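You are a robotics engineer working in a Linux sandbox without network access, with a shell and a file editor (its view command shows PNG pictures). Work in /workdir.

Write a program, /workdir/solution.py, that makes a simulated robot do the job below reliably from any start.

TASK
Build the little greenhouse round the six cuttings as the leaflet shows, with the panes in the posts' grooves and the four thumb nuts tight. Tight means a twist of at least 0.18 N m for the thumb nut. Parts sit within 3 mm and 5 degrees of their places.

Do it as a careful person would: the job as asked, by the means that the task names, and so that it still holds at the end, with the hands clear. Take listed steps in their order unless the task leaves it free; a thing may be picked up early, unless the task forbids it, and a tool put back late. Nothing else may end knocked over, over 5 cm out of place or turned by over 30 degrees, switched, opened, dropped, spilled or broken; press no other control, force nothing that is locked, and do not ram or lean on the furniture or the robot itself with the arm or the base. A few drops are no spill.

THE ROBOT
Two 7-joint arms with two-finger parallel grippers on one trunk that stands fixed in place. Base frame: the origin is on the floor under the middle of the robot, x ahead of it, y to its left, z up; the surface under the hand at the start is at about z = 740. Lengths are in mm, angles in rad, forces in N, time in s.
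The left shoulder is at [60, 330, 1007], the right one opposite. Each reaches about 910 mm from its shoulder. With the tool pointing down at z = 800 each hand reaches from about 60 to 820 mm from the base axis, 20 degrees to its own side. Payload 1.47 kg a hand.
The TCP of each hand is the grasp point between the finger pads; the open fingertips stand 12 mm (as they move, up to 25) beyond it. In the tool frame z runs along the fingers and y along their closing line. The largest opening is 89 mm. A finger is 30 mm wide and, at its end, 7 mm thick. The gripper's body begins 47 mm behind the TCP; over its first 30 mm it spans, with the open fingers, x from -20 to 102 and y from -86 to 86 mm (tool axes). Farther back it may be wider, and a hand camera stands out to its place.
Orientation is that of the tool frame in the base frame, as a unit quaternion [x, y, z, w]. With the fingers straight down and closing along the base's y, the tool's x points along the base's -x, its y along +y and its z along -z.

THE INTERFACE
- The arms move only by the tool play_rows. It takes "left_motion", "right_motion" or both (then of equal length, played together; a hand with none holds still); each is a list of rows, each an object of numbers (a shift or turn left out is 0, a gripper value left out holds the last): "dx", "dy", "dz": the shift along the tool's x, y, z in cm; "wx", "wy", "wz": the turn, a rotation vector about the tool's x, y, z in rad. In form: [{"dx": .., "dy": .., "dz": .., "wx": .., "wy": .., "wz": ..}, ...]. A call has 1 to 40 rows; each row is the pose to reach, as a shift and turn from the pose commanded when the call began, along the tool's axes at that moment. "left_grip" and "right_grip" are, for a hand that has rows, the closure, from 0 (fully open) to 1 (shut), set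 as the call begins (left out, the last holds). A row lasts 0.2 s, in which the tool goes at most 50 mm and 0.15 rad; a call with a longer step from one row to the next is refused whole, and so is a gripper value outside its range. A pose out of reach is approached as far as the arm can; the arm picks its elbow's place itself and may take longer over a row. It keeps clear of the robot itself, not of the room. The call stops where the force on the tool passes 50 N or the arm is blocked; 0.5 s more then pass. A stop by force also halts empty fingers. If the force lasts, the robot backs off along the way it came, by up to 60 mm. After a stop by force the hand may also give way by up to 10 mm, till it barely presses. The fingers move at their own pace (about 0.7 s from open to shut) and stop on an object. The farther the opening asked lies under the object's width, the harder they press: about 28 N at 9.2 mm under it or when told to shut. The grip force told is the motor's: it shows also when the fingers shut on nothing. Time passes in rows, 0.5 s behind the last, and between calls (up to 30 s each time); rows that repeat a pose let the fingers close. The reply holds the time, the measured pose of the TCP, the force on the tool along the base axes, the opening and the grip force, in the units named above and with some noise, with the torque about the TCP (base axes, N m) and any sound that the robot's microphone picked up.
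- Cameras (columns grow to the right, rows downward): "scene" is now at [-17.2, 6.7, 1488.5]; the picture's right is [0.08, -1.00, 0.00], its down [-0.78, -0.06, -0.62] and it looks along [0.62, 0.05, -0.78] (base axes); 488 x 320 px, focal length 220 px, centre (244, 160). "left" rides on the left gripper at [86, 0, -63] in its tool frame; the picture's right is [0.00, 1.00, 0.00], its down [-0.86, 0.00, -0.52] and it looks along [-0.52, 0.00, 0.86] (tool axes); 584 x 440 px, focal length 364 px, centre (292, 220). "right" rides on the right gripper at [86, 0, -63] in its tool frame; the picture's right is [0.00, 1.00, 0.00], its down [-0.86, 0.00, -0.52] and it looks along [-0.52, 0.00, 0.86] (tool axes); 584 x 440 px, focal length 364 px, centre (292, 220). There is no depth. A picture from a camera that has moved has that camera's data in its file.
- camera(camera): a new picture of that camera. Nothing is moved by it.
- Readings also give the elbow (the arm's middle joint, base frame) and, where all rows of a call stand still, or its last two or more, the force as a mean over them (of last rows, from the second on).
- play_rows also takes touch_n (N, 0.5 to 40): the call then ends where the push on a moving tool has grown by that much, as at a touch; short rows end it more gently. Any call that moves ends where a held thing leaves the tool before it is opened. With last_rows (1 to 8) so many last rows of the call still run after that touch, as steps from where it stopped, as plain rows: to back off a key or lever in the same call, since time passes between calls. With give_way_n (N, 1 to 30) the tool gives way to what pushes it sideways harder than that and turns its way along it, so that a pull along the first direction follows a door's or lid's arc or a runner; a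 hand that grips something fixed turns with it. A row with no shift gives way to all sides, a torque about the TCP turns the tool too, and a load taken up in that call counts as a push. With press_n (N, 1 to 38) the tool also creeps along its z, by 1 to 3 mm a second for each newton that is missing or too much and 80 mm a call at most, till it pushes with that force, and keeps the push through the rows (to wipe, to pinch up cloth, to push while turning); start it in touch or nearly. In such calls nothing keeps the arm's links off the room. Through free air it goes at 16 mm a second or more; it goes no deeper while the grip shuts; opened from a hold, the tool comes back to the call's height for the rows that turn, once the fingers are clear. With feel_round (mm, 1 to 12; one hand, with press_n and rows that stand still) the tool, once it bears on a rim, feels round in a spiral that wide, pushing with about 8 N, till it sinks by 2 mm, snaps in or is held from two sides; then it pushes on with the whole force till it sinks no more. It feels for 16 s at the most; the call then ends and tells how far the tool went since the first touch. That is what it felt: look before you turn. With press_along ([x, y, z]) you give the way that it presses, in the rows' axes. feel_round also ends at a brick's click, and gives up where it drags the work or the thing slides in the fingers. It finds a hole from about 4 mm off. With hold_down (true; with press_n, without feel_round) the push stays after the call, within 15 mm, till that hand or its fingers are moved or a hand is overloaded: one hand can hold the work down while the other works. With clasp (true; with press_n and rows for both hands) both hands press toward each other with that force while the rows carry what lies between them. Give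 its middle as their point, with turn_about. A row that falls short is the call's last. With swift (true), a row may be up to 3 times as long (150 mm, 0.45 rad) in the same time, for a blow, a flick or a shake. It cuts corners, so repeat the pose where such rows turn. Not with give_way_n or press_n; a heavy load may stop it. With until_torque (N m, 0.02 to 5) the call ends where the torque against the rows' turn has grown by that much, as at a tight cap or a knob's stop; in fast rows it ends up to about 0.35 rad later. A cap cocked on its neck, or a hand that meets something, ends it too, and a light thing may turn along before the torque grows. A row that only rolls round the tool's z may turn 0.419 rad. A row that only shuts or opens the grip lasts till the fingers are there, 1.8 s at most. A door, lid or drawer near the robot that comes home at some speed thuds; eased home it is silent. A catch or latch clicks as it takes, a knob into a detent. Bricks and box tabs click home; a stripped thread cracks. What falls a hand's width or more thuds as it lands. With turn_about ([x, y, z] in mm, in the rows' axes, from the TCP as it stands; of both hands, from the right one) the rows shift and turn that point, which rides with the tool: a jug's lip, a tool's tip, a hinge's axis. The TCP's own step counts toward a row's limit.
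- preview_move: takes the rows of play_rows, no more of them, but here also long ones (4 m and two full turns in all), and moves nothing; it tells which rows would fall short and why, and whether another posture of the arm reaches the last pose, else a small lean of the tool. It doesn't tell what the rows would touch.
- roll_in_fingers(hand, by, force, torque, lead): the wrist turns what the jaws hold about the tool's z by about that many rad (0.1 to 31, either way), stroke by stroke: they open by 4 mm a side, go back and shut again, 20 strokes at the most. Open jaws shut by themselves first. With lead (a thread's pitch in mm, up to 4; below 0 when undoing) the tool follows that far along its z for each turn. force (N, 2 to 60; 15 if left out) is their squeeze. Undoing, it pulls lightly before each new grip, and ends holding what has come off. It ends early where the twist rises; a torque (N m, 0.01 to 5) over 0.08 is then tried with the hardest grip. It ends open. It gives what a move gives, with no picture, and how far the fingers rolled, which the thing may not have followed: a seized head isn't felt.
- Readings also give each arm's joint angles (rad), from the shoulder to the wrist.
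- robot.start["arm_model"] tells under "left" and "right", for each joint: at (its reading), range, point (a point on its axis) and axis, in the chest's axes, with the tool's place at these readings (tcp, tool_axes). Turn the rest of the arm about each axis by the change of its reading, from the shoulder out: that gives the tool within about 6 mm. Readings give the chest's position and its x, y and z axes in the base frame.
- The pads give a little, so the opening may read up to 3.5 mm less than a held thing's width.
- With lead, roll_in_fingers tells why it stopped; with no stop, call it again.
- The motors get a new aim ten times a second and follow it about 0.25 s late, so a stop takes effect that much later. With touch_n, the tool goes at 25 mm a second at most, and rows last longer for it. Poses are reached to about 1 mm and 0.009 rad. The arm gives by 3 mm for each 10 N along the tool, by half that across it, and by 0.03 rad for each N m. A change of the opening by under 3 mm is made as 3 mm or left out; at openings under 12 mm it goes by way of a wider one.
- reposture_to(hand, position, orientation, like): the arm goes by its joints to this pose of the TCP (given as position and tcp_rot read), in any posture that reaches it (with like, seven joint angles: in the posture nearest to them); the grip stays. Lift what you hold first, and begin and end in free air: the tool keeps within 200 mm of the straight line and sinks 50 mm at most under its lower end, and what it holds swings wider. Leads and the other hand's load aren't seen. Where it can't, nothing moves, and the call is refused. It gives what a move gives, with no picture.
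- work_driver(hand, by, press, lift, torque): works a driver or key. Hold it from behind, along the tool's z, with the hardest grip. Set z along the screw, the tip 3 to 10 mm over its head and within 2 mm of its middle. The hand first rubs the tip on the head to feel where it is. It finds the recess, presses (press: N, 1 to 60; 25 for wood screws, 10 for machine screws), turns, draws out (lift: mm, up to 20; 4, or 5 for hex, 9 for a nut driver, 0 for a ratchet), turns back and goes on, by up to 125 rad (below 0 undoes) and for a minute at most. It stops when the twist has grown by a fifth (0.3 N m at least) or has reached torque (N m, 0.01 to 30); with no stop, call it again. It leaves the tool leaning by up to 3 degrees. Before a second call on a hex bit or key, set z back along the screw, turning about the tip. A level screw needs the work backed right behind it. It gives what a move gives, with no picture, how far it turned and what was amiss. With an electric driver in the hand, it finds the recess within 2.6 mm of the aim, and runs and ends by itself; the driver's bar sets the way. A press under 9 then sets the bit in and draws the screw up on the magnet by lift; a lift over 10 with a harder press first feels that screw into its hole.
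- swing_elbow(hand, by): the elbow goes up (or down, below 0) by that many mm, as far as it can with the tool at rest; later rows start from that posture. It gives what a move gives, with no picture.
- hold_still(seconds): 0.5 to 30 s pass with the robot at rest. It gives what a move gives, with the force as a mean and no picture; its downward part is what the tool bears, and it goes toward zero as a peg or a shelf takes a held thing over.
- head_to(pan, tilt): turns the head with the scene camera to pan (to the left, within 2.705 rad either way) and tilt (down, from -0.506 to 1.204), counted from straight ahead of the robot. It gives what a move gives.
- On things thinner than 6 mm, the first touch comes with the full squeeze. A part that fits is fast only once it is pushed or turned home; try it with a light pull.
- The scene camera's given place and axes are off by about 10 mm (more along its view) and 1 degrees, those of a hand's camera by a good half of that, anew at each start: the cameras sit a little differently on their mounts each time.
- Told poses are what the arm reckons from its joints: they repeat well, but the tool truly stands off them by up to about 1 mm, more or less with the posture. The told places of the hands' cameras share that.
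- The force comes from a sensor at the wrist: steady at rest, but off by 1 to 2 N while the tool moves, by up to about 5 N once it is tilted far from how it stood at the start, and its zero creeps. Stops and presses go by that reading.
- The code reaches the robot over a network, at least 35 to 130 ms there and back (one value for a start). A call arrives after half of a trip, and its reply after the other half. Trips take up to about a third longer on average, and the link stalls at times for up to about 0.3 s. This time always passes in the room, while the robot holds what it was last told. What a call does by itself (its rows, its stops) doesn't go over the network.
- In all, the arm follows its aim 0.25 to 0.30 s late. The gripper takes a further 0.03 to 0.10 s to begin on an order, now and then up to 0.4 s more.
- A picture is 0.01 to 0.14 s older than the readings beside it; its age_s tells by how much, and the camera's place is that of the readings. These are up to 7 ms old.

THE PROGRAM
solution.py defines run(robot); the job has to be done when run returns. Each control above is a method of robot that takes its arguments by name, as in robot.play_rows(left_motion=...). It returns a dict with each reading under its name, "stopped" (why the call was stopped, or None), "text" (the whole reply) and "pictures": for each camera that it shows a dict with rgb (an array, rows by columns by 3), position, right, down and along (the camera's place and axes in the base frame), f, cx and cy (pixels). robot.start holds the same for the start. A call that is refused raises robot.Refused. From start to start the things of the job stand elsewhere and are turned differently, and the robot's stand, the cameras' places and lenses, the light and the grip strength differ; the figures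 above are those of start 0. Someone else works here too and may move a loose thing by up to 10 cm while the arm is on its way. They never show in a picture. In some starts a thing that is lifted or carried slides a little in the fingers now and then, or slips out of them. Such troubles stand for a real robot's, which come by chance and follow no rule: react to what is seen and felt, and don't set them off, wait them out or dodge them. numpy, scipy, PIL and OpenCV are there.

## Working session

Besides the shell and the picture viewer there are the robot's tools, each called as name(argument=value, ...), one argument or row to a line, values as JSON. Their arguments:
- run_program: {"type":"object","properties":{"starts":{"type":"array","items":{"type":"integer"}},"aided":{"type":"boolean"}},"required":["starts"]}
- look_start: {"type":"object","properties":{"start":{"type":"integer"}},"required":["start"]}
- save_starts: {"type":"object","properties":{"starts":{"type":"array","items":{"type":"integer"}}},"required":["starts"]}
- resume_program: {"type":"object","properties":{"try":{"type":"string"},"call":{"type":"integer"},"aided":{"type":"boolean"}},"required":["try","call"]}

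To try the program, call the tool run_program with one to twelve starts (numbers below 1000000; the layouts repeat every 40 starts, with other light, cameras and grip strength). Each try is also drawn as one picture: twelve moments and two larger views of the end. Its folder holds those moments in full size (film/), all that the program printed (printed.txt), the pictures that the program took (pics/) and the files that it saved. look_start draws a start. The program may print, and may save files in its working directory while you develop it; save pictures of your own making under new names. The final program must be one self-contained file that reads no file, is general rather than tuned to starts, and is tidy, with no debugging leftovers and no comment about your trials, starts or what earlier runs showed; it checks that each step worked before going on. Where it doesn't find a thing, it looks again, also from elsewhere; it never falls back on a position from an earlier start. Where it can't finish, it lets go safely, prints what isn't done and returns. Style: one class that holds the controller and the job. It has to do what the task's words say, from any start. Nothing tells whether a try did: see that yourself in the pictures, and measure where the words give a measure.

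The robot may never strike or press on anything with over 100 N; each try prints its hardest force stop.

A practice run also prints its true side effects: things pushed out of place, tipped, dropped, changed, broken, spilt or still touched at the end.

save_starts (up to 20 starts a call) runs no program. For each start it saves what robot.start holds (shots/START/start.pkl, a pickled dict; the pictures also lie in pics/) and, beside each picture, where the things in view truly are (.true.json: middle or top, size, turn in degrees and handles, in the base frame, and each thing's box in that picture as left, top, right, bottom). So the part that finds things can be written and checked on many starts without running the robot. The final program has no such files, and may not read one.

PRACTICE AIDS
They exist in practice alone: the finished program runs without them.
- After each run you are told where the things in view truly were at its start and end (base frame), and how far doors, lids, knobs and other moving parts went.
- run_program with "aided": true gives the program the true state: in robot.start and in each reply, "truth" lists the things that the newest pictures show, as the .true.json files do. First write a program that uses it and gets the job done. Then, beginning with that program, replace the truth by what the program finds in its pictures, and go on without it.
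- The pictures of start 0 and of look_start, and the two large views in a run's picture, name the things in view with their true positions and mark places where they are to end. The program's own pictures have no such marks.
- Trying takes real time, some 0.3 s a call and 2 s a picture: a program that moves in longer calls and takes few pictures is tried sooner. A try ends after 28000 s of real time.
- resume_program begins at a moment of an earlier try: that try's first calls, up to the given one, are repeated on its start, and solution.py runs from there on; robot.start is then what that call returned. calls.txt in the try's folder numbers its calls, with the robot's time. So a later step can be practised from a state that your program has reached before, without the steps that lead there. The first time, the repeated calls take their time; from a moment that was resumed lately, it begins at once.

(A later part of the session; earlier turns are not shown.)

```bash
cd /workdir && sed -n 1,520p src/e_job.py
```

```text
# ---------------------------------------------------------------- the controller and the job

class Setback(Exception):
    """A step didn't work out."""


def new_part(sort, pose, seat=None):
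    return SimpleNamespace(kind=sort, pose=pose, seat=seat, lost=False, parked=0, in_hand=None, width=None)


def board_goal(pose, cost):
    return SimpleNamespace(pose=pose, seat=None, above=LIFT, cost=cost)


class Greenhouse:
    """Moves the arms, keeps track of the parts and builds the greenhouse."""

    def __init__(self, robot):
        self.robot = robot
        self.now = robot.start
        self.mount = {hand: at() for hand in SIDES}
        self.balance = {hand: 1.0 for hand in SIDES}
        self.opening = {hand: OPEN for hand in SIDES}
        self.held = {hand: None for hand in SIDES}
        self.base = self.base_home = self.board = None
        self.keep_free = solid()
        self.parts = []
        self.holders = []
        self.failed = {hand: [] for hand in SIDES}
        self.upset = False
        self.fixtures = solid((250, 1200, -1500, 1500, 0, 955))
        self.random = np.random.default_rng(0)

    # ------------------------------------------------------------ where things are

    def tcp(self, hand):
        T = at(*self.now[hand + '_position'])
        T[:3, :3] = Rotation.from_quat(self.now[hand + '_tcp_rot']).as_matrix()
        return T

    def roll(self, hand):
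        return SIDES[hand] * np.degrees(self.now[hand + '_joint angles'][6])

    def winding(self, hand):
        """How far the upper arm has turned round itself; the farther, the sooner the shoulder meets its limit."""
        return abs(np.degrees(self.now[hand + '_joint angles'][2]))

    def pose(self, part):
        return part.pose if part.seat is None else self.base @ part.seat

    def loose(self, sort):
        return [part for part in self.parts if part.kind is sort and part.seat is None]

    def free_seats(self, sort):
        return [seat for seat in sort.seats if not any(part.seat is seat for part in self.parts)]

    def solids(self, *but, opaque=False):
        """The parts, apart from those named and those in a hand."""
        but += tuple(self.held.values())
        return joined(*[moved(self.pose(part), part.kind.solid) for part in self.parts
                        if not any(part is other for other in but) and not (opaque and part.kind in PANES)])

    def obstacles(self, *but, squeeze=0.0):
        base = solid() if self.base is None else moved(self.base, BASE.solid)
        return joined(self.fixtures, base, shrunk(self.solids(*but), squeeze))

    def blockers(self, *but):
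        """What may hide a part from a camera."""
        return joined(moved(self.base, BASE.solid), self.solids(*but, opaque=True))

    def body(self, hand):
        """The gripper with what it holds, in the tool's frame."""
        part = self.held[hand]
        if part is None:
            return gripper(self.opening[hand])
        return joined(gripper(part.width), moved(part.in_hand, part.kind.solid))

    # ------------------------------------------------------------ moving

    def call(self, control, **arguments):
        """Uses one of the robot's controls and keeps its readings."""
        try:
            reply = getattr(self.robot, control)(**arguments)
        except self.robot.Refused as why:
            raise Setback(f'{control} was refused: {why}') from why
        if control != 'camera':
            self.now = reply
        return reply

    def play(self, hand, poses, start=None, opening=None, **options):
        """Takes the tool through the poses; returns why it was stopped, or None."""
        if opening is not None:
            self.opening[hand] = opening
            options[hand + '_grip'] = float(np.clip(1 - opening / OPEN, 0, 1))
        poses, start, stopped = list(poses), self.tcp(hand) if start is None else start, None
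        while poses and not stopped:
            back, rows = inv(start), []
            while poses and len(rows) < 40 and (not rows or norm(turn_of(back @ poses[0])) < 2.6):
                start = poses.pop(0)
                values = np.r_[carry(back, start[:3, 3]) / 10, turn_of(back @ start)]
                rows.append(dict(zip(('dx', 'dy', 'dz', 'wx', 'wy', 'wz'), values.tolist())))
            stopped = self.call('play_rows', **{hand + '_motion': rows}, **options)['stopped']
        part = self.held[hand]
        if part is not None and ('left the tool' in (stopped or '') or self.now[hand + '_grip_width'] < part.width - 8):
            self.held[hand], part.pose, part.lost = None, self.tcp(hand) @ part.in_hand, True
            log('SLIP', part.kind.name, part.pose[:3, 3], 'since', self.now['clock'] - DEV.t_shut, 'from', DEV.p_shut)  #D
            raise Setback(f'a {part.kind.name} slipped out')
        return stopped

    def shift(self, hand, way, stride=20.0, start=None, **options):
        """Moves the tool in a straight line without turning it."""
        start = self.tcp(hand) if start is None else start
        count = int(np.ceil(norm(way) / stride))
        return self.play(hand, [at(*(np.multiply(way, k / count))) @ start for k in range(1, count + 1)], start, **options)

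    def nudge(self, hand, now, goal, point, stride=10.0, **options):
        """Brings a point of the tool's frame nearest to its place at the goal, in the arm's own whole steps."""
        first, last = (Rotation.from_matrix(T[:3, :3]).as_euler('ZYX', degrees=True) for T in (now, goal))
        turns = np.round(2 * wrap(last - first)) / 2

        def pose(share, way):
            return step(now[:3, 3] + share * way, Rotation.from_euler('ZYX', first + share * turns, degrees=True).as_rotvec())

        way = np.round(carry(goal, point) - carry(pose(1, np.zeros(3)), point))
        count = int(np.ceil(max(norm(way) / stride, norm(turns) / 4)))
        return self.play(hand, [pose(min(1, (k + 1) / count), way) for k in range(count + 1)], now, **options) if count else None

    def set_fingers(self, hand, opening):
        self.play(hand, [self.tcp(hand)] * 2, opening=opening)
        return self.now[hand + '_grip_width']

    def route(self, hand, goal):
        """Poses that lead to the goal within reach and clear of everything, or None."""
        start, body, things = self.tcp(hand), self.body(hand), self.obstacles()
        room = [gap(moved(T, body), things) for T in (start, goal)]
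        spare_now, bend_now, _ = np.ravel(arm_state(hand, start))

        def raised(T, height, lean, inward=0.0, aside=0.0):
            toward = unit((SHOULDERS[hand] - T[:3, 3]) * (1, 1, 0))
            across = np.cross(UP, toward)
            T = at(*(inward * toward + aside * across + max(0, height - T[2, 3]) * UP)) @ T
            for _ in range(12):
                if arm_state(hand, T)[0][0] < 8:
                    T = (about(T[:3, 3], step((0, 0, 0), 0.04 * across)) if lean else at(*(8 * toward))) @ T
            return T

        def ways():
            yield []
            for height, lean in itertools.product([*range(820, 1000, 22), 1040, 1100], (False, True)):
                yield [raised(start, height, lean), raised(goal, height, lean)]
            for lean in (False, True) * 60:
                height = self.random.uniform(850, 1130)
                yield [raised(T, height - self.random.uniform(0, 60), lean, *self.random.uniform((0, -80), (120, 80)))
                       for T in (start, goal)]

        def passable(poses):
            spare, bend, _ = arm_state(hand, poses)
            if spare.min() < min(1, spare_now - 1) or bend.min() < min(15, bend_now - 3):
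                return False
            need = np.minimum(*[min(0.6 * clear, clear - 1) + 0.15 * norm(poses[:, :2, 3] - T[:2, 3], axis=1)
                                for T, clear in zip((start, goal), room)])
            return (gaps(moved(poses, body), things, 15).reshape(len(poses), -1).min(1) >= np.minimum(need, 15)).all()

        for way in ways():
            stations = [start, *way, goal]
            legs = [(A, B, self.roll(hand) if i < 2 else None)
                    for i, (A, B) in enumerate(zip(stations, stations[1:])) if B is goal or not np.allclose(A, B)]
            if passable(np.concatenate([glide(hand, A, B, 8, 2.5, roll) for A, B, roll in legs])):
                pace = (45, 7.5) if self.held[hand] is None else (25, 6)
                return [T for A, B, roll in legs for T in [*glide(hand, A, B, *pace, roll), B]]
        return None

    def travel(self, hand, goal, opening=None):
        """Takes the tool to the goal round whatever is in the way, with the other hand aside."""
        self.rest(*(other for other in SIDES if other != hand))
        if self.winding(hand) > (55 if self.held[hand] is None else 85) and apart(self.tcp(hand), goal) > 70:
            self.rest(hand)
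        self.go(hand, goal, opening)

    def go(self, hand, goal, opening=None):
        if opening is not None:
            self.opening[hand] = opening
        poses = self.route(hand, goal)
        if poses is None and self.tcp(hand)[2, 3] < 1000 and reaches(hand, goal):
            self.shift(hand, 60 * UP, 10)
            poses = self.route(hand, goal)
        stopped = 'no clear way' if poses is None else self.play(hand, poses, opening=opening)
        if apart(self.tcp(hand), goal) > 10 or norm(turn_of(inv(goal) @ self.tcp(hand))) > 0.06:
            self.failed[hand].append((goal, 8))
            log('  short', goal[:3, 3], goal[:3, 2], goal[:3, 0], np.ravel(arm_state(hand, goal)), (inv(goal) @ self.tcp(hand))[:3, 3], np.degrees(turn_of(inv(goal) @ self.tcp(hand))), np.degrees(self.now[hand + '_joint angles']), self.now['text'][:200].replace('\n', ' '))  #D
            raise Setback(f'the {hand} hand did not arrive ({stopped or "out of reach"})')

    def rest(self, *hands):
        """Puts hands aside, out of the other's way and of the scene camera's view, and unwinds their shoulders."""
        for hand in hands:
            home = at(330, 500 * SIDES[hand], 1080) @ DOWN
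            if apart(self.tcp(hand), home) > 20:
                self.go(hand, home)
            if self.winding(hand) > 20:
                log('  unwind', hand, np.degrees(self.now[hand + '_joint angles']))  #D
                self.call('reposture_to', hand=hand, position=self.now[hand + '_position'],
                          orientation=self.now[hand + '_tcp_rot'], like=REST_POSTURE)

    # ------------------------------------------------------------ looking

    def snap(self, hand):
        """A picture from the hand's camera; its tool is the most exact reading of the tool's pose."""
        view = make_view(self.call('camera', camera=hand)['pictures'][hand], self.mount[hand], self.balance[hand])
        view.tool = view.told @ inv(LENS)
        view.fingers = moved(view.tool, fingers(self.now[hand + '_grip_width']))
        self.dev_view(hand, view)  #D
        return view

    def viewpoint(self, hand, point, distance, turn, slant):
        """A pose of the tool from which its camera sees the point, leaning no more than it must; or None.

        With no slant the camera looks straight down; with the camera's own slant the fingers do.
        """
        toward, things = at(*point) @ rot('z', bearing(point - SHOULDERS[hand])), self.obstacles()
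        for tilt in (0, 10, -10, 20, -20, 30, 40):
            T = toward @ rot('y', -tilt) @ rot('z', turn) @ rot('y', slant) @ at(z=distance) @ NADIR @ inv(LENS)
            if reaches(hand, [T, T @ at(z=10)]) and gap(moved(T, gripper(OPEN)), things) > 15:
                return T
        return None

    def look(self, hand, point, distance, turns=(0,), slant=0.0):
        """Pictures of the point with the camera turned these ways, as far as the hand gets there."""
        views = []
        for turn in turns:
            T = self.viewpoint(hand, np.array(point, float), distance, turn, slant)
            try:
                if T is not None:
                    self.travel(hand, T, OPEN)
                    views.append(self.snap(hand))
            except Setback:
                pass
        return views

    def look_round(self, point, distance):
        """Pictures of the point from all sides, by the hand that gets round it best."""
        turns = (-130, -60, 0, 60, 130)
        hands = sorted(SIDES, key=lambda hand: norm(point - SHOULDERS[hand]))
        hand = min(hands, key=lambda hand: max(1, sum(self.viewpoint(hand, point, distance, turn, SLANT) is None
                                                      for turn in turns)))
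        return self.look(hand, point, distance, turns, SLANT)

    def spot(self):
        """The base's rough place, from the scene camera."""
        self.rest(*SIDES)
        for pan, tilt in ((0, 0.85), (0.3, 0.8), (-0.3, 0.8), (0, 0.65), (0, 1.0)):
            self.call('head_to', pan=pan, tilt=tilt)
            yield from spot_base(make_view(self.call('camera', camera='scene')['pictures']['scene'], at()))

    def sight_base(self, views, near):
        """The base's pose and its support, from anywhere round a rough place."""
        top = BASE.edges if self.free_seats(ROOF) else carried(ROOF.seats[0], ROOF.edges)
        T = top_guesses(views, top, near[:2, 3] - 230, near[:2, 3] + 230, range(-12, 13, 2), 2.0, 1)[0]
        return fit(views, top, T, (20, 20, 20, 3, 3, 3), solid())

    def calibrate(self, hand):
        """Finds how the hand's camera sits on its mount, and with that the base; returns the pictures."""
        for rough in self.spot() if self.base is None else [self.base] * 2:
            views = self.look(hand, carry(rough, BASE_TOP * UP), 400, (0, -100, -50, 50, 100))
            sightings = [(view, *self.sight_base([view], rough)) for view in views]
            sightings = [(view, T) for view, T, support in sightings if support > 0.3]
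            if len(sightings) >= 3:
                mount, base, scatter = solve_mount(*zip(*sightings))
                log('calibrate', hand, len(sightings), scatter, base[:3, 3])  #D
                if scatter < 2.5:
                    self.mount[hand], self.base = mount, levelled(base, BOARD_Z)
                    for view in views:
                        view.pose = view.told @ mount
                    self.balance[hand] = white_balance(views, self.base)
                    views[0].image *= self.balance[hand]
                    return views[:1]
        raise Setback('the base was not found')

    def scan(self, hand, distance, spots):
        return [view for x, y in spots
                for view in self.look(hand, carry(self.base_home, (x, y * SIDES[hand], BASE_TOP)), distance)]

    def survey(self):
        """Finds the base, the board, the leaflet and all the parts."""
        views = []
        for hand in SIDES:
            views += self.calibrate(hand)
            self.base_home = self.base
            views += self.scan(hand, 400, ((-110, 40), (-90, 230), (-90, 430), (110, 430), (110, 230)))
        low, high, leaflet = survey_board(views, self.base)
        self.board, self.fixtures = (low, high), joined(leaflet, furniture(low, high))
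        log('board', low - self.base[:2, 3], high - self.base[:2, 3], carry(inv(self.base), leaflet[0, 0] - leaflet[0, 1] * 74 - leaflet[0, 3] * 107.5), leaflet[0, 4, 1])  #D
        self.find_missing(views)
        for pane in self.loose(SHORT_PANE) + self.loose(LONG_PANE):
            holders = [block(8, 10, 0, HOLDER_TOP, side * pane.kind.solid[0, 4, 0] * 2 / 3) for side in (1, -1)]
            self.fixtures = joined(self.fixtures, moved(pane.pose, solid(*holders)))
            self.holders.append(levelled(pane.pose, BOARD_Z))

    def missing(self, sort):
        return len(sort.seats) - sum(part.kind is sort for part in self.parts)

    def add(self, sort, T):
        """Takes a sighting for a missing part if nothing else is known to be there."""
        body, middle = moved(T, shrunk(sort.solid, 4)), moved(T, solid(block(1, 1, sort.top / 2, sort.top / 2)))
        clear = gap(body, joined(moved(self.base, BASE.solid), self.solids())) > 0 and gap(middle, self.fixtures) > -3
        self.missing(sort) and log('  add', sort.name, clear, T[:3, 3] - self.base[:3, 3], tilt_of(T), self.dev_error(sort, T))  #D
        if self.missing(sort) and clear:
            self.parts.append(new_part(sort, T))

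    def alike(self, sort):
        """The known things that have that sort's colour."""
        if sort is POST:
            plants = [moved(self.pose(part), POT.solid[2:]) for part in self.parts if part.kind is POT]
            others = [part for part in self.parts if part.kind in (POT, NUT)]
            return joined(self.fixtures[:1], self.solids(*others), *plants)
        return joined(*[moved(self.pose(part), sort.solid) for part in self.parts if part.kind is sort])

    def find(self, sorts, views, low, high, floors=(0,)):
        """Adds the missing parts that the views show between low and high; looks closer at tumbled ones."""
        for sort in filter(self.missing, sorts):
            for T, support in standing(views, sort, low, high, self.alike(sort), self.blockers()):
                on_board = (T[:2, 3] > self.board[0] + 3).all() and (T[:2, 3] < self.board[1] - 3).all()
                support > 0.25 and self.missing(sort) and log('  standing', sort.name, support, on_board)  #D
                if support > sort.enough and (on_board or sort not in (POT, NUT)):
                    self.add(sort, T)
        for sort in (POT, NUT, POST):
            seen = []
            while sort in sorts and self.missing(sort) and len(seen) < 6:
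                places = [place for place in colour_guesses(views, sort, low, high, self.alike(sort), floors)
                          if all(norm(place - other) > 25 for other in seen)
                          and gap(moved(at(*place), solid(block(1, 1, 0, 1))), self.fixtures) > 0]
                if not places:
                    break
                seen.append(places[0])
                self.study(sort, places[0])

    def study(self, sort, place):
        """Looks closely for a missing part near the place that may lie any way."""
        views = self.look_round(place, 230)
        self.dev_study(sort, place, views)  #D
        if len(views) >= 2:
            T, support, like = fit_tumbled(views, sort, place, self.alike(sort), self.blockers(), self.random)
            log('  study', sort.name, len(views), place - self.base[:3, 3], support, like)  #D
            if support > 0.3 and like > 0.2:
                self.add(sort, T)

    def find_missing(self, views=()):
        """Searches the whole board for missing parts, from nearer if these views don't show them."""
        order = (ROOF, POST, LONG_PANE, SHORT_PANE, POT, NUT)
        low, high = self.board[0] - 45, self.board[1] + 95
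        low[1] -= 50
        if views:
            self.find(order, views, low, high)
        if any(map(self.missing, order)):
            spots = [(x, y) for x in (-150, -10) for y in (70, 240, 410)] + [(150, 410), (150, 260)]
            self.find(order, self.scan('left', 320, spots) + self.scan('right', 320, spots), low, high, FLOORS)

    def find_lost(self):
        """Looks for each part that was not where it was thought to be, first round about that place."""
        self.dev_refind()  #D
        for part in [part for part in self.parts if part.lost]:
            self.parts = [other for other in self.parts if other is not part]
            place = np.r_[part.pose[:2, 3], BOARD_Z + 20]
            views = self.look_round(place, 340)
            self.dev_study(part.kind, place, views)  #D
            self.find_at_seats(part.kind, views, place)
            self.find([part.kind], views, place[:2] - 170, place[:2] + 170, FLOORS)

    def find_at_seats(self, sort, views, place):
        """Adds a missing part that has come to rest in or just over a seat near the place."""
        for seat in self.free_seats(sort):
            goal = self.base @ seat
            near = seeing(views, carry(goal, sort.top * UP))
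            if near and norm(goal[:2, 3] - place[:2]) < 40 and self.missing(sort):
                T, support = fit_seated(near, sort, goal, self.solids(opaque=True))
                log('  at seat', sort.name, support, (inv(goal) @ T)[:3, 3], np.degrees(turn_of(inv(goal) @ T)))  #D
                if support > sort.enough:
                    self.parts.append(new_part(sort, T, seat if sort is not NUT and sits(inv(goal) @ T) else None))

    def measure_part(self, part, views):
        """Refines the pose of a loose part that should be in view."""
        upright = tilt_of(part.pose) < 3
        slack = (4, 4, 0.5, 0.5, 0.2, 5) if upright else (3, 3, 3, 4, 4, 4)
        T, support = fit(views, part.kind.edges, part.pose, slack, self.blockers(part), (12, 8, 5, 3, 2))
        last = fit(views[-1:], part.kind.edges, T, slack, self.blockers(part), (3,))[1]
        log('  measure', part.kind.name, support, last, (T - part.pose)[:3, 3], self.dev_error(part.kind, T))  #D
        self.dev_draw('measure', views[-1], [(part.kind.edges, T)])  #D
        if min(support, last) < 0.22 or apart(T, part.pose) > 8:
            part.lost = True
            raise Setback(f'a {part.kind.name} is not where it was')
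        part.pose = T

    def measure_grip(self, hand, view, slack=None):
        """Refines where the held part sits in the fingers."""
        part = self.held[hand]
        T, support = fit_held(view, part.kind, part.in_hand, slack or part.kind.play)
        log('  grip', part.kind.name, support, (T @ inv(part.in_hand))[:3, 3], np.degrees(turn_of(T @ inv(part.in_hand))))  #D
        part.in_hand = T

    def measure_pane(self, hand, near):
        """Holds the pane over bare board, near that pose of the tool, and refines where it sits in the fingers."""
        part, things = self.held[hand], self.obstacles()
        shifts = sorted(itertools.product(range(-240, 241, 15), repeat=2), key=norm)
        for T in (at(x, y) @ near for x, y in shifts):
            eye, (corners, out) = (T @ LENS)[:3, 3], pane_end(T, part.kind, part.in_hand)
            rays = np.vstack([corners + way * out for way in np.arange(-8, 15, 4)]) - eye
            spots = eye + rays * (BOARD_Z + 1 - eye[2]) / rays[:, 2:]
            if ((spots[:, :2] > self.board[0] + 10).all() and (spots[:, :2] < self.board[1] - 10).all()
                    and not hidden(eye, spots + 10 * UP, things, 9).any()
                    and reaches(hand, T) and gap(moved(T, self.body(hand)), things) > 8):
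                self.travel(hand, T)
                view = self.snap(hand)
                self.measure_grip(hand, view)
                T, support = fit_pane_end(view, part.kind, part.in_hand)
                log('  end', support, (T @ inv(part.in_hand))[:3, 3], np.degrees(turn_of(T @ inv(part.in_hand)))[1])  #D
                part.in_hand = T if support > 0.5 else part.in_hand
                return

    def base_edges(self):
        """The edges of the base and of the parts on it."""
        return np.vstack([BASE.edges] + [carried(part.seat, part.kind.edges)[::3] for part in self.parts if part.seat is not None])

    def shows_base(self, views, hand, near=None):
        """Refines the base's pose if the views show it."""
        blockers = joined(shrunk(self.solids(opaque=True), 2.5), self.in_view(hand, views))
        T, support = fit(views, self.base_edges(), self.base if near is None else near, (4, 4, 1, 0.1, 0.1, 1.5), blockers)
        log('  base', support, (T - self.base)[:3, 3], T[:3, 3], swing_twist(T)[1])  #D
        if support > 0.2:
            self.base = T
        return support > 0.2

    def measure_base(self, views, hand):
        if not self.shows_base(views, hand):
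            raise Setback('the base is not where it was')

    def in_view(self, hand, views):
        """The held part as it stands in the last view."""
        part = self.held[hand]
        return solid() if part is None or part.kind in PANES else moved(views[-1].tool @ part.in_hand, part.kind.solid)

    def measure_seat(self, hand, goal, views):
        """The held part's place, as exactly as the views show the rod or the grooves that it has to meet."""
        sort, before = self.held[hand].kind, self.base
        if sort is ROOF:
            return goal
        self.measure_base(views, hand)
        goal = levelled(self.base @ inv(before) @ goal, goal[2, 3])
        if sort is NUT:
            tip = at(*goal[:2, 3], self.base[2, 3] + ROD_TIP)
            T, support = fit(views, ROD_EDGES, tip, (1, 1, 0.3, 0.1, 0.1, 0.1), self.in_view(hand, views), (4, 3, 2))
            log('  rod', support, (T - tip)[:3, 3])  #D
            return at(*(T - tip)[:2, 3]) @ goal
        if sort in PANES:
            ends = []
            for side in (1, -1):
                end = carry(goal, (side * (sort.solid[0, 4, 0] + 1), 0, sort.top))
                post = min((self.base @ seat for seat in POST.seats), key=lambda T: norm(T[:3, 3] - end))
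                T, support = fit(views, POST.edges, post, (0.7, 0.7, 0.3, 0.2, 0.2, 2), solid(), (3, 2))
                ends.append(carry(T @ inv(post), end))
                log('  groove', support, ends[-1] - end)  #D
            return at(*np.mean(ends, 0)[:2], goal[2, 3]) @ rot('z', bearing(ends[0] - ends[1]))
        return goal

    # ------------------------------------------------------------ choosing grips

    @staticmethod
    def span(sort, way):
        """How wide the part is between the pads as the tool comes at it."""
        boxes = moved(inv(way.tool), sort.solid)
        return 2 * (abs(boxes[:, 0, 1]) + extents(boxes)[:, 1]).max() if sort is POT else way.width

    def opening_for(self, part, way):
        spare = 22 if tilt_of(part.pose) > 3 else 24 if part.kind in PANES else 13
        return min(OPEN, self.span(part.kind, way) + spare)

    def room_to_take(self, hand, part, way, others):
        """The least clearance while the hand comes at the part, shuts and lifts it."""
        T, wide = part.pose @ way.tool, gripper(self.opening_for(part, way))
        things = joined(others, moved(part.pose, part.kind.solid))
        room = gap(moved(T, wide), things, 8)
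        if room < 1 or not reaches(hand, [T @ at(z=-BACK_OFF), at(z=LIFT) @ T]):
            return 0
        return min(room, gap(moved([T @ at(z=-k * BACK_OFF / 3) for k in (1, 2, 3)], wide), things, 8),
                   gap(moved([T, at(z=LIFT / 2) @ T, at(z=LIFT) @ T], gripper(way.width)), others, 8))

    def room_to_put(self, hand, way, goal, things):
        """The least clearance while the hand lowers the part, lets go and backs off."""
        T = goal.pose @ inv(way.in_hand)
        above = at(z=goal.above) @ T
        if not reaches(hand, [above, T @ at(z=-BACK_OFF)]):
            return 0
        loose = gripper(way.width + RELEASE)
        room = gap(moved(T, loose), things, 8)
        if room < 1:
            return 0
        return min(room, gap(moved([T @ at(z=-k * BACK_OFF / 3) for k in (1, 2, 3)], loose), things, 8),
                   gap(moved([at(z=k * goal.above / 4) @ T for k in (1, 2, 3, 4)], gripper(way.width)), things, 8))

    def plan(self, part, goals, limit, squeeze=0.0, pose=None):
        """The easiest hand, grip and goal by which the part gets to one of the goals, or None.

        With a squeeze the hand may come that much nearer to the other parts than it should.
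        With a pose the plan is made as if the part lay there.
        """
        others, best = self.obstacles(part, squeeze=squeeze), None
        part = part if pose is None else new_part(part.kind, pose)
        ways = [way for way in part.kind.grips if (way.square or tilt_of(part.pose) < 45)
                and (part.kind is not NUT or goals[0].seat is None or way.cost == 0)]
        tools, costs = part.pose @ np.array([way.tool for way in ways]), np.array([way.cost for way in ways])
        poses, more = np.array([goal.pose for goal in goals]), np.array([goal.cost for goal in goals])
        options = [(cost, hand, way) for hand in SIDES for cost, way in zip(costs + self.effort(hand, tools), ways)]
        for cost, hand, way in sorted(options, key=lambda option: option[0]):
            if cost + more.min() >= limit:
                break
            room = self.room_to_take(hand, part, way, others)
            totals = cost + self.effort(hand, poses @ inv(way.in_hand)) + more + 3 / room if room >= 1 else []
            for k in np.argsort(totals)[:40]:
                other = self.room_to_put(hand, way, goals[k], others) if totals[k] + 0.4 < limit else 0
                if other >= 1 and totals[k] + 3 / other < limit:
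                    limit = totals[k] + 3 / other
```

```bash
cd /workdir && sed -n 521,1000p src/e_job.py
```

```text
                    best = SimpleNamespace(cost=limit, part=part, hand=hand, way=way, goal=goals[k])
        return best

    def effort(self, hand, poses):
        """The strain of each pose, and more where the hand has failed in a pose like it."""
        costs = strain(hand, poses)
        for T, weight in self.failed[hand]:
            alike = np.einsum('ij,nij->n', T[:3, :3], poses[:, :3, :3]) > 1 + 2 * np.cos(np.radians(4 * weight))
            costs = costs + weight * (alike & (norm(poses[:, :3, 3] - T[:3, 3], axis=1) < 20 * weight))
        return costs

    def seat_goals(self, sort, seats):
        return [SimpleNamespace(pose=levelled(self.base, BOARD_Z) @ seat @ rot('z', turn), seat=seat, above=sort.above, cost=0.0)
                for seat in seats for turn in sort.turns]

    def parking_goals(self, part):
        """Free spots on the board near the part from which a hand takes it easily to its seat."""
        if part.kind in PANES:
            return [board_goal(T @ rot('z', turn), 0.0) for T in self.holders for turn in (0, 180)
                    if gap(moved(T, part.kind.solid), self.solids(part)) > 20]
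        low, high = self.board
        lying = tilt_of(part.pose) > 45 and part.kind is not NUT
        radius = 50 if lying else norm(part.kind.solid[:, 4, :2], axis=1).max()
        spots = np.array([(x, y, BOARD_Z) for x in np.arange(low[0] + radius + 8, high[0] - radius, 15)
                          for y in np.arange(low[1] + radius + 8, high[1] - radius - 8, 15)])
        columns = solid(*[block(radius, radius, BOARD_Z + 3, BOARD_Z + 200, x, y) for x, y, _ in spots])
        things = joined(self.obstacles(part), shrunk(self.keep_free, -18))
        room = gaps(columns, things[(things[:, 0, 2] + extents(things)[:, 2]) > BOARD_Z + 3], 45)
        seats = [(self.base @ seat)[:3, 3] for seat in self.free_seats(part.kind)]
        hand = min(SIDES, key=lambda hand: min(norm(seat - SHOULDERS[hand]) for seat in seats))
        far = norm((spots - SHOULDERS[hand])[:, :2], axis=1)
        costs = norm(spots - part.pose[:3, 3], axis=1) / 300 + ((45 - room) / 20) ** 2 + np.maximum(0, far - 650) / 10
        chosen = []
        for k in np.argsort(costs):
            if room[k] > 8 and len(chosen) < 6 and all(norm(spots[k] - spots[other]) > 50 for other in chosen):
                chosen.append(k)
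        stands = [(at(), 0)] + (part.kind.stands if tilt_of(part.pose) > 35 else [])
        goals = []
        for k in chosen:
            places = [at(*spots[k]) @ rot('z', turn) for turn in range(0, 360, 30)]
            upright = [board_goal(T @ stand, costs[k] + cost) for T in places for stand, cost in stands]
            goals += upright
            for T in [T @ part.kind.lying for T in places] if lying and k in chosen[:4] else []:
                later = self.plan(part, upright, 24, pose=T)
                goals += [board_goal(T @ rot('z', side), later.cost + 2) for side in range(0, 360, 90) if later]
        return goals

    def rod_of(self, nut):
        """The seat, in a list, of the rod on which the nut stands."""
        return [seat for seat in self.free_seats(NUT) if apart(self.base @ seat, nut.pose) < 14
                and norm((self.base @ seat - nut.pose)[:2, 3]) < 4]

    def next_move(self, parts, seats):
        """The easiest move of a part to a seat, or else to a spot from which it can be taken better."""
        best = None
        for part in parts:
            if part.kind is NUT and self.rod_of(part):
                return self.plan(part, self.seat_goals(NUT, self.rod_of(part)), 50)
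            if seats and tilt_of(part.pose) < 6:
                limit = best.cost if best else 9 if part.kind in (POT, POST, NUT) and not part.parked else 50
                best = self.plan(part, self.seat_goals(part.kind, seats), limit) or best
        for squeeze in (0, 2, 4):
            for part in parts if best is None else []:
                goals = self.parking_goals(part) if part.kind not in PANES and part.parked < 4 else []
                best = goals and self.plan(part, goals, best.cost if best else 60, squeeze) or best
        best and log('move', best.part.kind.name, best.hand, 'seat' if best.goal.seat is not None else 'park %.0f' % tilt_of(best.goal.pose), 'lean', best.way.lean, best.cost, best.way.cost, best.part.pose[:3, 3] - self.base[:3, 3], tilt_of(best.part.pose), best.goal.pose[:3, 3] - self.base[:3, 3])  #D
        return best

    # ------------------------------------------------------------ taking and putting

    def take(self, hand, part, way):
        """Comes at the part under the camera's eye and grips it."""
        near, views = part.pose @ way.tool @ at(z=-BACK_OFF), []
        if part.kind is NUT:
            views = self.look_from(hand, [near @ rot('z', turn) for turn in (90, -90, 60, -60)], 1)
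        if part.kind in PANES:
            views = self.look_from(hand, [near @ at(y=side) for side in (50, -50)], 1)
        self.travel(hand, near, self.opening_for(part, way))
        views.append(self.snap(hand))
        self.measure_part(part, views)
        self.nudge(hand, views[-1].tool, part.pose @ way.tool @ at(z=10 - BACK_OFF), np.zeros(3))
        blocked = self.nudge(hand, self.tcp(hand), part.pose @ way.tool, np.zeros(3), 5, touch_n=5)
        views.append(self.snap(hand))
        self.measure_part(part, views)
        off = (inv(views[-1].tool) @ part.pose @ way.tool)[:3, 3]
        self.failed[hand].append((views[-1].tool, 2))
        if blocked and off[2] > 5:
            raise Setback(f'the hand met something on its way to a {part.kind.name}')
        if blocked or norm(off) > 0.8:
            self.nudge(hand, views[-1].tool, part.pose @ way.tool @ at(z=-off[2] - 1 if blocked else 0), np.zeros(3), 2)
        width = self.set_fingers(hand, 0)
        log('  shut', width, off, 'BLOCKED' if blocked else '', self.now[hand + '_wrist_force'])  #D
        if not way.width - 4 < width < way.width + 3:
            part.lost = True
            raise Setback(f'a {part.kind.name} was not gripped')
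        self.failed[hand].pop()
        view = self.snap(hand)
        off = (inv(view.tool) @ part.pose @ way.tool)[:3, 3]
        self.held[hand], part.in_hand, part.width = part, at(off[0], 0, off[2]) @ way.in_hand, way.width
        if part.kind is NUT:
            self.measure_grip(hand, view, (2, 0.5, 0.01, 0.01, 0.01, 0.01))
        DEV.t_shut, DEV.p_shut = self.now['clock'], part.pose[:3, 3].copy()  #D

    def lift(self, hand):
        """Raises the held part until it is free of rods, grooves and pockets."""
        part, things = self.held[hand], self.obstacles()
        T = self.tcp(hand) @ part.in_hand
        free = [z for z in range(0, 170, 6) if gap(moved(at(z=z) @ T, shrunk(part.kind.solid, 1.5)), things) > 0]
        self.shift(hand, max(LIFT, min(free, default=0) + 8) * UP, 5)

    def let_go(self, hand):
        """Opens the fingers a little and draws the hand back."""
        part, self.held[hand] = self.held[hand], None
        part.pose = self.tcp(hand) @ part.in_hand
        self.set_fingers(hand, part.width + RELEASE)
        self.back_off(hand)

    def back_off(self, hand):
        self.shift(hand, -BACK_OFF * self.tcp(hand)[:3, 2], 12)

    def height(self, hand, goal):
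        """How far the held part is above its place."""
        return (self.tcp(hand) @ self.held[hand].in_hand)[2, 3] - goal[2, 3]

    def line_up(self, hand, view, goal, height):
        """Brings the held part to a height over its place; tells how far off it was sideways."""
        part = self.held[hand]
        if part.kind is NUT:
            goal = at(*goal[:3, 3]) @ rot('z', swing_twist(view.tool @ part.in_hand)[1])
        off = inv(goal) @ view.tool @ part.in_hand
        log('  off', off[:3, 3], np.degrees(turn_of(off)))  #D
        self.dev_draw('hover', view, [(part.kind.edges, view.tool @ part.in_hand), (BASE.edges, self.base)] + [(p.kind.edges, self.pose(p)) for p in self.parts if p.seat is not None and p.kind in (POST, ROOF)])  #D
        self.nudge(hand, view.tool, at(z=height) @ goal @ inv(part.in_hand), part.in_hand[:3, 3], 8)
        return abs(off[:2, 3]).max()

    def park(self, hand, goal):
        """Sets the held part down on the board, or a pane between its holders."""
        part = self.held[hand]
        entry = HOLDER_TOP if part.kind in PANES else 6
        self.travel(hand, at(z=LIFT) @ goal @ inv(part.in_hand))
        for probe in PROBES:
            view = self.snap(hand)
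            self.measure_grip(hand, view)
            self.line_up(hand, view, goal @ at(*probe), entry + 4)
            self.shift(hand, -(entry + 10) * UP, 2, touch_n=3)
            log('  parked', self.height(hand, goal))  #D
            if part.kind not in PANES or self.height(hand, goal) < 15:
                break
            self.shift(hand, 5 * UP)
        self.let_go(hand)
        part.pose, part.parked = levelled(part.pose, BOARD_Z) if tilt_of(goal) < 45 else goal, part.parked + 1
        if part.kind is POST:
            part.lost = self.upset = True
        elif part.kind not in PANES:
            self.measure_part(part, [self.snap(hand)])

    def set_aside(self, hand):
        """Parks the held part with the grip that the hand has on it."""
        part = self.held[hand]
        self.lift(hand)
        part.pose, things = self.tcp(hand) @ part.in_hand, self.obstacles()
        goals = self.parking_goals(part)
        costs = [goal.cost + strain(hand, goal.pose @ inv(part.in_hand))[0] for goal in goals]
        for k in np.argsort(costs)[:300]:
            if self.room_to_put(hand, part, goals[k], things) >= 1:
                return self.park(hand, goals[k].pose)
        raise Setback(f'there is no place to set a {part.kind.name} down')

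    def enter(self, hand, goal):
        """Tries to start the held part into its seat; draws back if it meets a rim.

        A pane that touches too early has slid down in the fingers, which its camera can hardly see.
        """
        part = self.held[hand]
        sort, start = part.kind, self.height(hand, goal)
        stopped = self.shift(hand, (sort.entry - ENTERED[sort.name] - 1.5 - start) * UP, 1.5, touch_n=3)
        depth = sort.entry - self.height(hand, goal)
        log('  enter', stopped, depth, self.now[hand + '_wrist_force'], self.now[hand + '_wrist_torque'])  #D
        if not stopped or depth >= ENTERED[sort.name] - 1:
            return True
        self.shift(hand, np.round(max(depth + sort.hover, 4)) * UP, 3)
        if sort in PANES and depth < -2.5:
            part.in_hand = part.in_hand @ at(z=depth)
        return False

    def press(self, hand, goal, radius=0, rock=0):
        """Presses the held part down lightly while moving and rocking it round; tells how far above its place it ends."""
        start = self.tcp(hand)
        places = [at(radius * x, radius * y) @ about(start[:3, 3], step((0, 0, 0), np.radians(rock) * np.array([-y, x, x * y])))
                  @ start for x, y in (ROUND if radius or rock else [(0, 0)] * 3) for _ in range(2)]
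        self.play(hand, places, start, press_n=2.5, press_along=(-start[2, :3]).tolist())
        log('  press', radius, rock, self.height(hand, goal), (self.tcp(hand) - start)[:3, 3], self.now[hand + '_wrist_force'])  #D
        return self.height(hand, goal)

    def look_from(self, hand, poses, count=9):
        """Pictures from the first few of these poses of the tool that are within reach and clear."""
        views = []
        for T in poses:
            if len(views) < count and reaches(hand, T) and gap(moved(T, self.body(hand)), self.obstacles()) > 4:
                self.travel(hand, T)
                views.append(self.snap(hand))
        return views

    def insert(self, hand, goal):
        """Lines the held part up over its seat and starts it in; returns its place as last seen."""
        part = self.held[hand]
        sort, views = part.kind, []
        above = at(z=sort.above) @ goal @ inv(part.in_hand)
        if sort in PANES:
            views = self.look_from(hand, [above @ at(y=side) for side in (60, -60)])
        if sort is NUT:
            views = self.look_from(hand, [above @ rot('z', turn) for turn in (90, -90, 60, -60)], 1)
        afresh = sort in PANES and sees_end(sort.solid[0, 4, 0], part.in_hand)
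        for attempt, probe in enumerate(PROBES[:4] if afresh else PROBES):
            if afresh:
                self.measure_pane(hand, above)
            if afresh or attempt == 0:
                self.travel(hand, at(z=sort.above) @ goal @ inv(part.in_hand))
            for look in range(4):
                views = views[:3] + [self.snap(hand)]
                self.measure_grip(hand, views[-1])
                goal = self.measure_seat(hand, goal, views)
                if self.line_up(hand, views[-1], goal @ at(*probe), sort.entry + sort.hover) < 0.8 and (look or attempt):
                    break
            if sort is NUT or self.enter(hand, goal):
                return goal
        raise Setback(f'a {sort.name} does not go into its seat')

    def settle(self, hand, goal):
        """Works the held part down until it sits, or a nut until it stands on its thread.

        A part that has slid in the fingers may seem to stop a little short; the picture afterwards decides.
        """
        sort = self.held[hand].kind
        low, force = (8.0, 4) if sort is NUT else (2.3, 9)
        for attempt, (radius, rock) in enumerate(JIGGLES):
            if radius or rock:
                self.press(hand, goal, *((max(radius, 1), 0) if sort is NUT else (radius, rock)))
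            if attempt == 0 or self.height(hand, goal) > low:
                stopped = self.shift(hand, -(self.height(hand, goal) + 4) * UP, 4, touch_n=force)
                log('  touched', stopped, self.height(hand, goal), self.now[hand + '_wrist_force'])  #D
            if self.press(hand, goal) >= low and attempt == 1:
                self.measure_grip(hand, self.snap(hand))
            if self.height(hand, goal) < low:
                return
        if self.height(hand, goal) > (10.5 if sort is NUT else 12):
            raise Setback(f'a {sort.name} does not go home')

    def tighten(self, hand, goal):
        """Rolls the nut that stands on its rod down until it is tight, and leaves it."""
        part, self.held[hand] = self.held[hand], None
        part.lost = True
        for _ in range(6):
            stopped = self.call('roll_in_fingers', hand=hand, by=25, lead=1, torque=NUT_TORQUE)['stopped'] or ''
            part.pose = self.tcp(hand) @ part.in_hand
            height = part.pose[2, 3] - goal[2, 3]
            log('  rolled', stopped, height, self.now[hand + '_grip_width'], self.now['text'][-25:].split()[-1])  #D
            if stopped or height < -3:
                break
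        self.set_fingers(hand, part.width + 10)
        self.back_off(hand)
        if 'torque' not in stopped:
            raise Setback(f'a thumb nut is not tight ({stopped})')
        part.lost = False

    def confirm(self, hand, part, seat):
        """Checks in pictures that the part which the hand has just left sits in its seat."""
        views, start = [self.snap(hand)], self.tcp(hand)
        for turn in (70, -70, None):
            if part.kind is not ROOF:
                self.shows_base(views, hand)
            goal = self.base @ seat
            T, support = fit_seated(views, part.kind, goal, self.solids(part, opaque=True))
            off = inv(goal) @ T
            self.dev_draw('done', views[-1], [(part.kind.edges, T)])  #D
            log('  confirm', part.kind.name, support, off[:3, 3], np.degrees(turn_of(off)), self.dev_error(part.kind, T))  #D
            if support > 0.25 and sits(off):
                part.seat = seat
                return
            views += self.look_from(hand, [at(z=15) @ start @ rot('z', turn)]) if turn else []
        part.pose, part.lost = T, support < 0.35
        raise Setback(f'a {part.kind.name} does not sit')

    def carry_out(self, move):
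        hand, part, goal, seat = move.hand, move.part, move.goal.pose, move.goal.seat
        if part.kind is ROOF and seat is not None:
            before = self.base
            self.view_base(hand, at(z=ROOF.above) @ goal @ inv(move.way.in_hand))
            goal = levelled(self.base @ inv(before) @ goal, goal[2, 3])
        self.take(hand, part, move.way)
        if not (part.kind is NUT and self.rod_of(part)):
            self.lift(hand)
            if seat is None:
                return self.park(hand, goal)
            goal = self.insert(hand, goal)
        self.settle(hand, goal)
        if part.kind is NUT:
            self.tighten(hand, goal)
        else:
            self.let_go(hand)
        self.confirm(hand, part, seat)

    def view_base(self, hand, near):
        """Measures the base with the empty hand from round about a pose."""
        views = []
        for shift in ((-40, 0, -60), (30, 0, -40), (0, 0, -20)):
            if reaches(hand, near @ at(*shift)):
                self.travel(hand, near @ at(*shift), OPEN)
                views.append(self.snap(hand))
        self.measure_base(views, hand)

    # ------------------------------------------------------------ the job

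    def empty_hands(self):
        """Gets both hands empty and clear of things."""
        for hand in SIDES:
            if self.held[hand] is not None:
                self.set_aside(hand)
            elif gap(moved(self.tcp(hand), self.body(hand)), self.obstacles()) < 15:
                self.set_fingers(hand, max(self.opening[hand], self.now[hand + '_grip_width'] + RELEASE))
                self.back_off(hand)

    def check_base(self):
        """Finds the base afresh, in case it has been moved; it is taken to be in place if something hides it."""
        hand, before = 'left' if self.base[1, 3] > 0 else 'right', self.base
        views = self.look(hand, carry(self.base, BASE_TOP * UP), 400, (0, 60))
        if views and not self.shows_base(views, hand):
            T, support = self.sight_base(views, before)
            if support > 0.3 and self.shows_base(views, hand, levelled(T, BOARD_Z)):
                self.base_home = at(*(self.base - before)[:2, 3]) @ self.base_home

    def work_off(self, pending, act):
        """Acts until nothing is pending; after a setback it first finds what has gone astray."""
        troubles = []
        while len(troubles) < 10:
            try:
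                if self.upset:
                    self.empty_hands()
                    self.check_base()
                    self.find_lost()
                    self.upset = False
                if not pending():
                    return
                act()
            except Setback as trouble:
                print('Setback:', trouble)
                log('SETBACK', trouble)  #D
                self.dev_setback(trouble)  #D
                troubles.append(trouble)
                self.upset = True
        raise troubles[-1]

    def move_one(self, *choices):
        """Makes the easiest move for the first of these pairs of parts and seats that allows one."""
        for parts, seats in choices:
            move = self.next_move(parts, seats)
            if move is not None:
                return self.carry_out(move)
        raise Setback('no hand can take the next part')

    def working_place(self):
        """The nearest place of the base at which an upright hand reaches each nut."""
        for back in range(0, 200, 5):
            base = at(x=-back) @ self.base
            tools = [at(*carry(base @ seat, (0, 0, NUT.above + 45))) @ DOWN for seat in NUT.seats]
            if all(max(arm_state(hand, T)[0][0] for hand in SIDES) > 14 for T in tools):
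                break
        return base

    def pinch_for(self, goal, grips):
        """A hand and one of the grips that serve to slide the base to the goal."""
        things = joined(self.fixtures, self.solids(), moved(self.base, BASE.solid[1:]))
        options = [(way.cost + self.effort(hand, np.array([T @ way.tool @ at(z=z) for T in (self.base, goal) for z in (0, -90)])).sum(),
                    hand, way) for hand in SIDES for way in grips]
        for cost, hand, way in sorted(options, key=lambda option: option[0]):
            poses = [self.base @ way.tool @ at(z=-z) for z in range(0, 91, 30)]
            if np.isfinite(cost) and gap(moved(poses, gripper(way.width + 16)), things) > 2:
                return hand, way
        raise Setback('no hand can take hold of the base')

    def near_base(self, sort, margin):
        """The loose parts that lie within a margin of where the base is or is to go."""
        return [part for part in self.loose(sort) if gap(moved(part.pose, sort.solid), self.keep_free, 99) < margin]

    def clear_way(self):
        """Parks a nut that lies in the base's way, or puts a pot that does into a pocket."""
        self.move_one((self.near_base(POT, 12), self.free_seats(POT)[::-1][:3]), (self.near_base(NUT, 6), []),
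                      (self.loose(POT), self.free_seats(POT)[2:]))

    def slide_base(self, goal, grips, ease=0):
        """Slides the base to the goal; with ease the hand rises so far and takes weight off it."""
        hand, way = self.pinch_for(goal, grips)
        self.travel(hand, self.base @ way.tool @ at(z=-90), way.width + 16)
        view = self.snap(hand)
        self.measure_base([view], hand)
        if self.nudge(hand, view.tool, self.base @ way.tool, np.zeros(3), 5, touch_n=5):
            raise Setback('the hand met something on its way to the base')
        width = self.set_fingers(hand, 0)
        self.shift(hand, ease * UP)
        for _ in range(3):
            start, before = self.tcp(hand), levelled(self.base, BOARD_Z)
            stopped = self.nudge(hand, start, levelled(goal, BOARD_Z) @ inv(before) @ start, np.zeros(3), 6)
            log('  slid', width, stopped, self.now[hand + '_wrist_force'], self.now[hand + '_wrist_torque'])  #D
            self.base = levelled(self.tcp(hand) @ inv(start) @ before, BOARD_Z)
            if stopped or not self.shows_base([self.snap(hand)], hand) or norm((goal - self.base)[:2, 3]) < 1.2:
                break
        self.shift(hand, -ease * UP)
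        self.set_fingers(hand, way.width + 16)
        self.shift(hand, -90 * self.tcp(hand)[:3, 2], 12)
        self.measure_base([self.snap(hand)], hand)

    def bring_near(self):
        """Draws the base to where all its rods are within reach."""
        goal = self.working_place()
        self.keep_free = moved(goal, solid((-96, 96 + apart(goal, self.base), -124, 124, 0, 200)))
        self.work_off(lambda: (self.base - goal)[0, 3] > 4,
                      lambda: self.clear_way() if self.near_base(POT, 12) + self.near_base(NUT, 6) else self.slide_base(goal, RIB_GRIPS))

    def install(self, sort):
        """Puts all the parts of one sort in their places."""
        def act():
            if self.missing(sort):
                self.find_missing()
            if self.missing(sort) and not self.loose(sort):
                raise Setback(f'a {sort.name} was not found')
            self.move_one((self.loose(sort), self.free_seats(sort)))

        if sort is POST:
            self.work_off(lambda: self.near_base(NUT, 25), lambda: self.move_one((self.near_base(NUT, 25), [])))
        self.work_off(lambda: self.free_seats(sort), act)

    def finish(self):
        """Slides the greenhouse back by its handle to where its base stood, and takes the hands away."""
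        for _ in range(2):
            try:
                if norm((self.base_home - self.base)[:2, 3]) > 2.2:
                    self.slide_base(self.base_home, HANDLE_GRIPS, 3)
            except Setback as trouble:
                print('Setback:', trouble)
                self.empty_hands()
                self.check_base()
        self.rest(*SIDES)

    def give_up(self, trouble):
        """Lets go of whatever is held, takes the hands away and tells what isn't done."""
        for way_out in (self.empty_hands, self.lay_down, lambda: self.rest(*SIDES)):
            try:
                way_out()
            except Setback as more:
                print('Setback:', more)
        print('Stopped:', trouble)
        for sort in filter(self.free_seats, STEPS):
            print(f'Not done: {len(self.free_seats(sort))} x {sort.name}')

    def lay_down(self):
        """Lowers what a hand still holds until it touches, and lets go of it."""
        for hand in SIDES:
            if self.held[hand] is not None:
                self.shift(hand, (TABLE_Z - self.tcp(hand)[2, 3]) * UP, 5, touch_n=3)
                self.let_go(hand)

    def stages(self):
        return [self.survey, self.bring_near] + [lambda sort=sort: self.install(sort) for sort in STEPS] + [self.finish]


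def run(robot):
    job = Greenhouse(robot)
    try:
        for stage in job.stages():
            stage()
    except Setback as trouble:
        job.give_up(trouble)
    else:
        print('The greenhouse is built and its four nuts are tight.')
```

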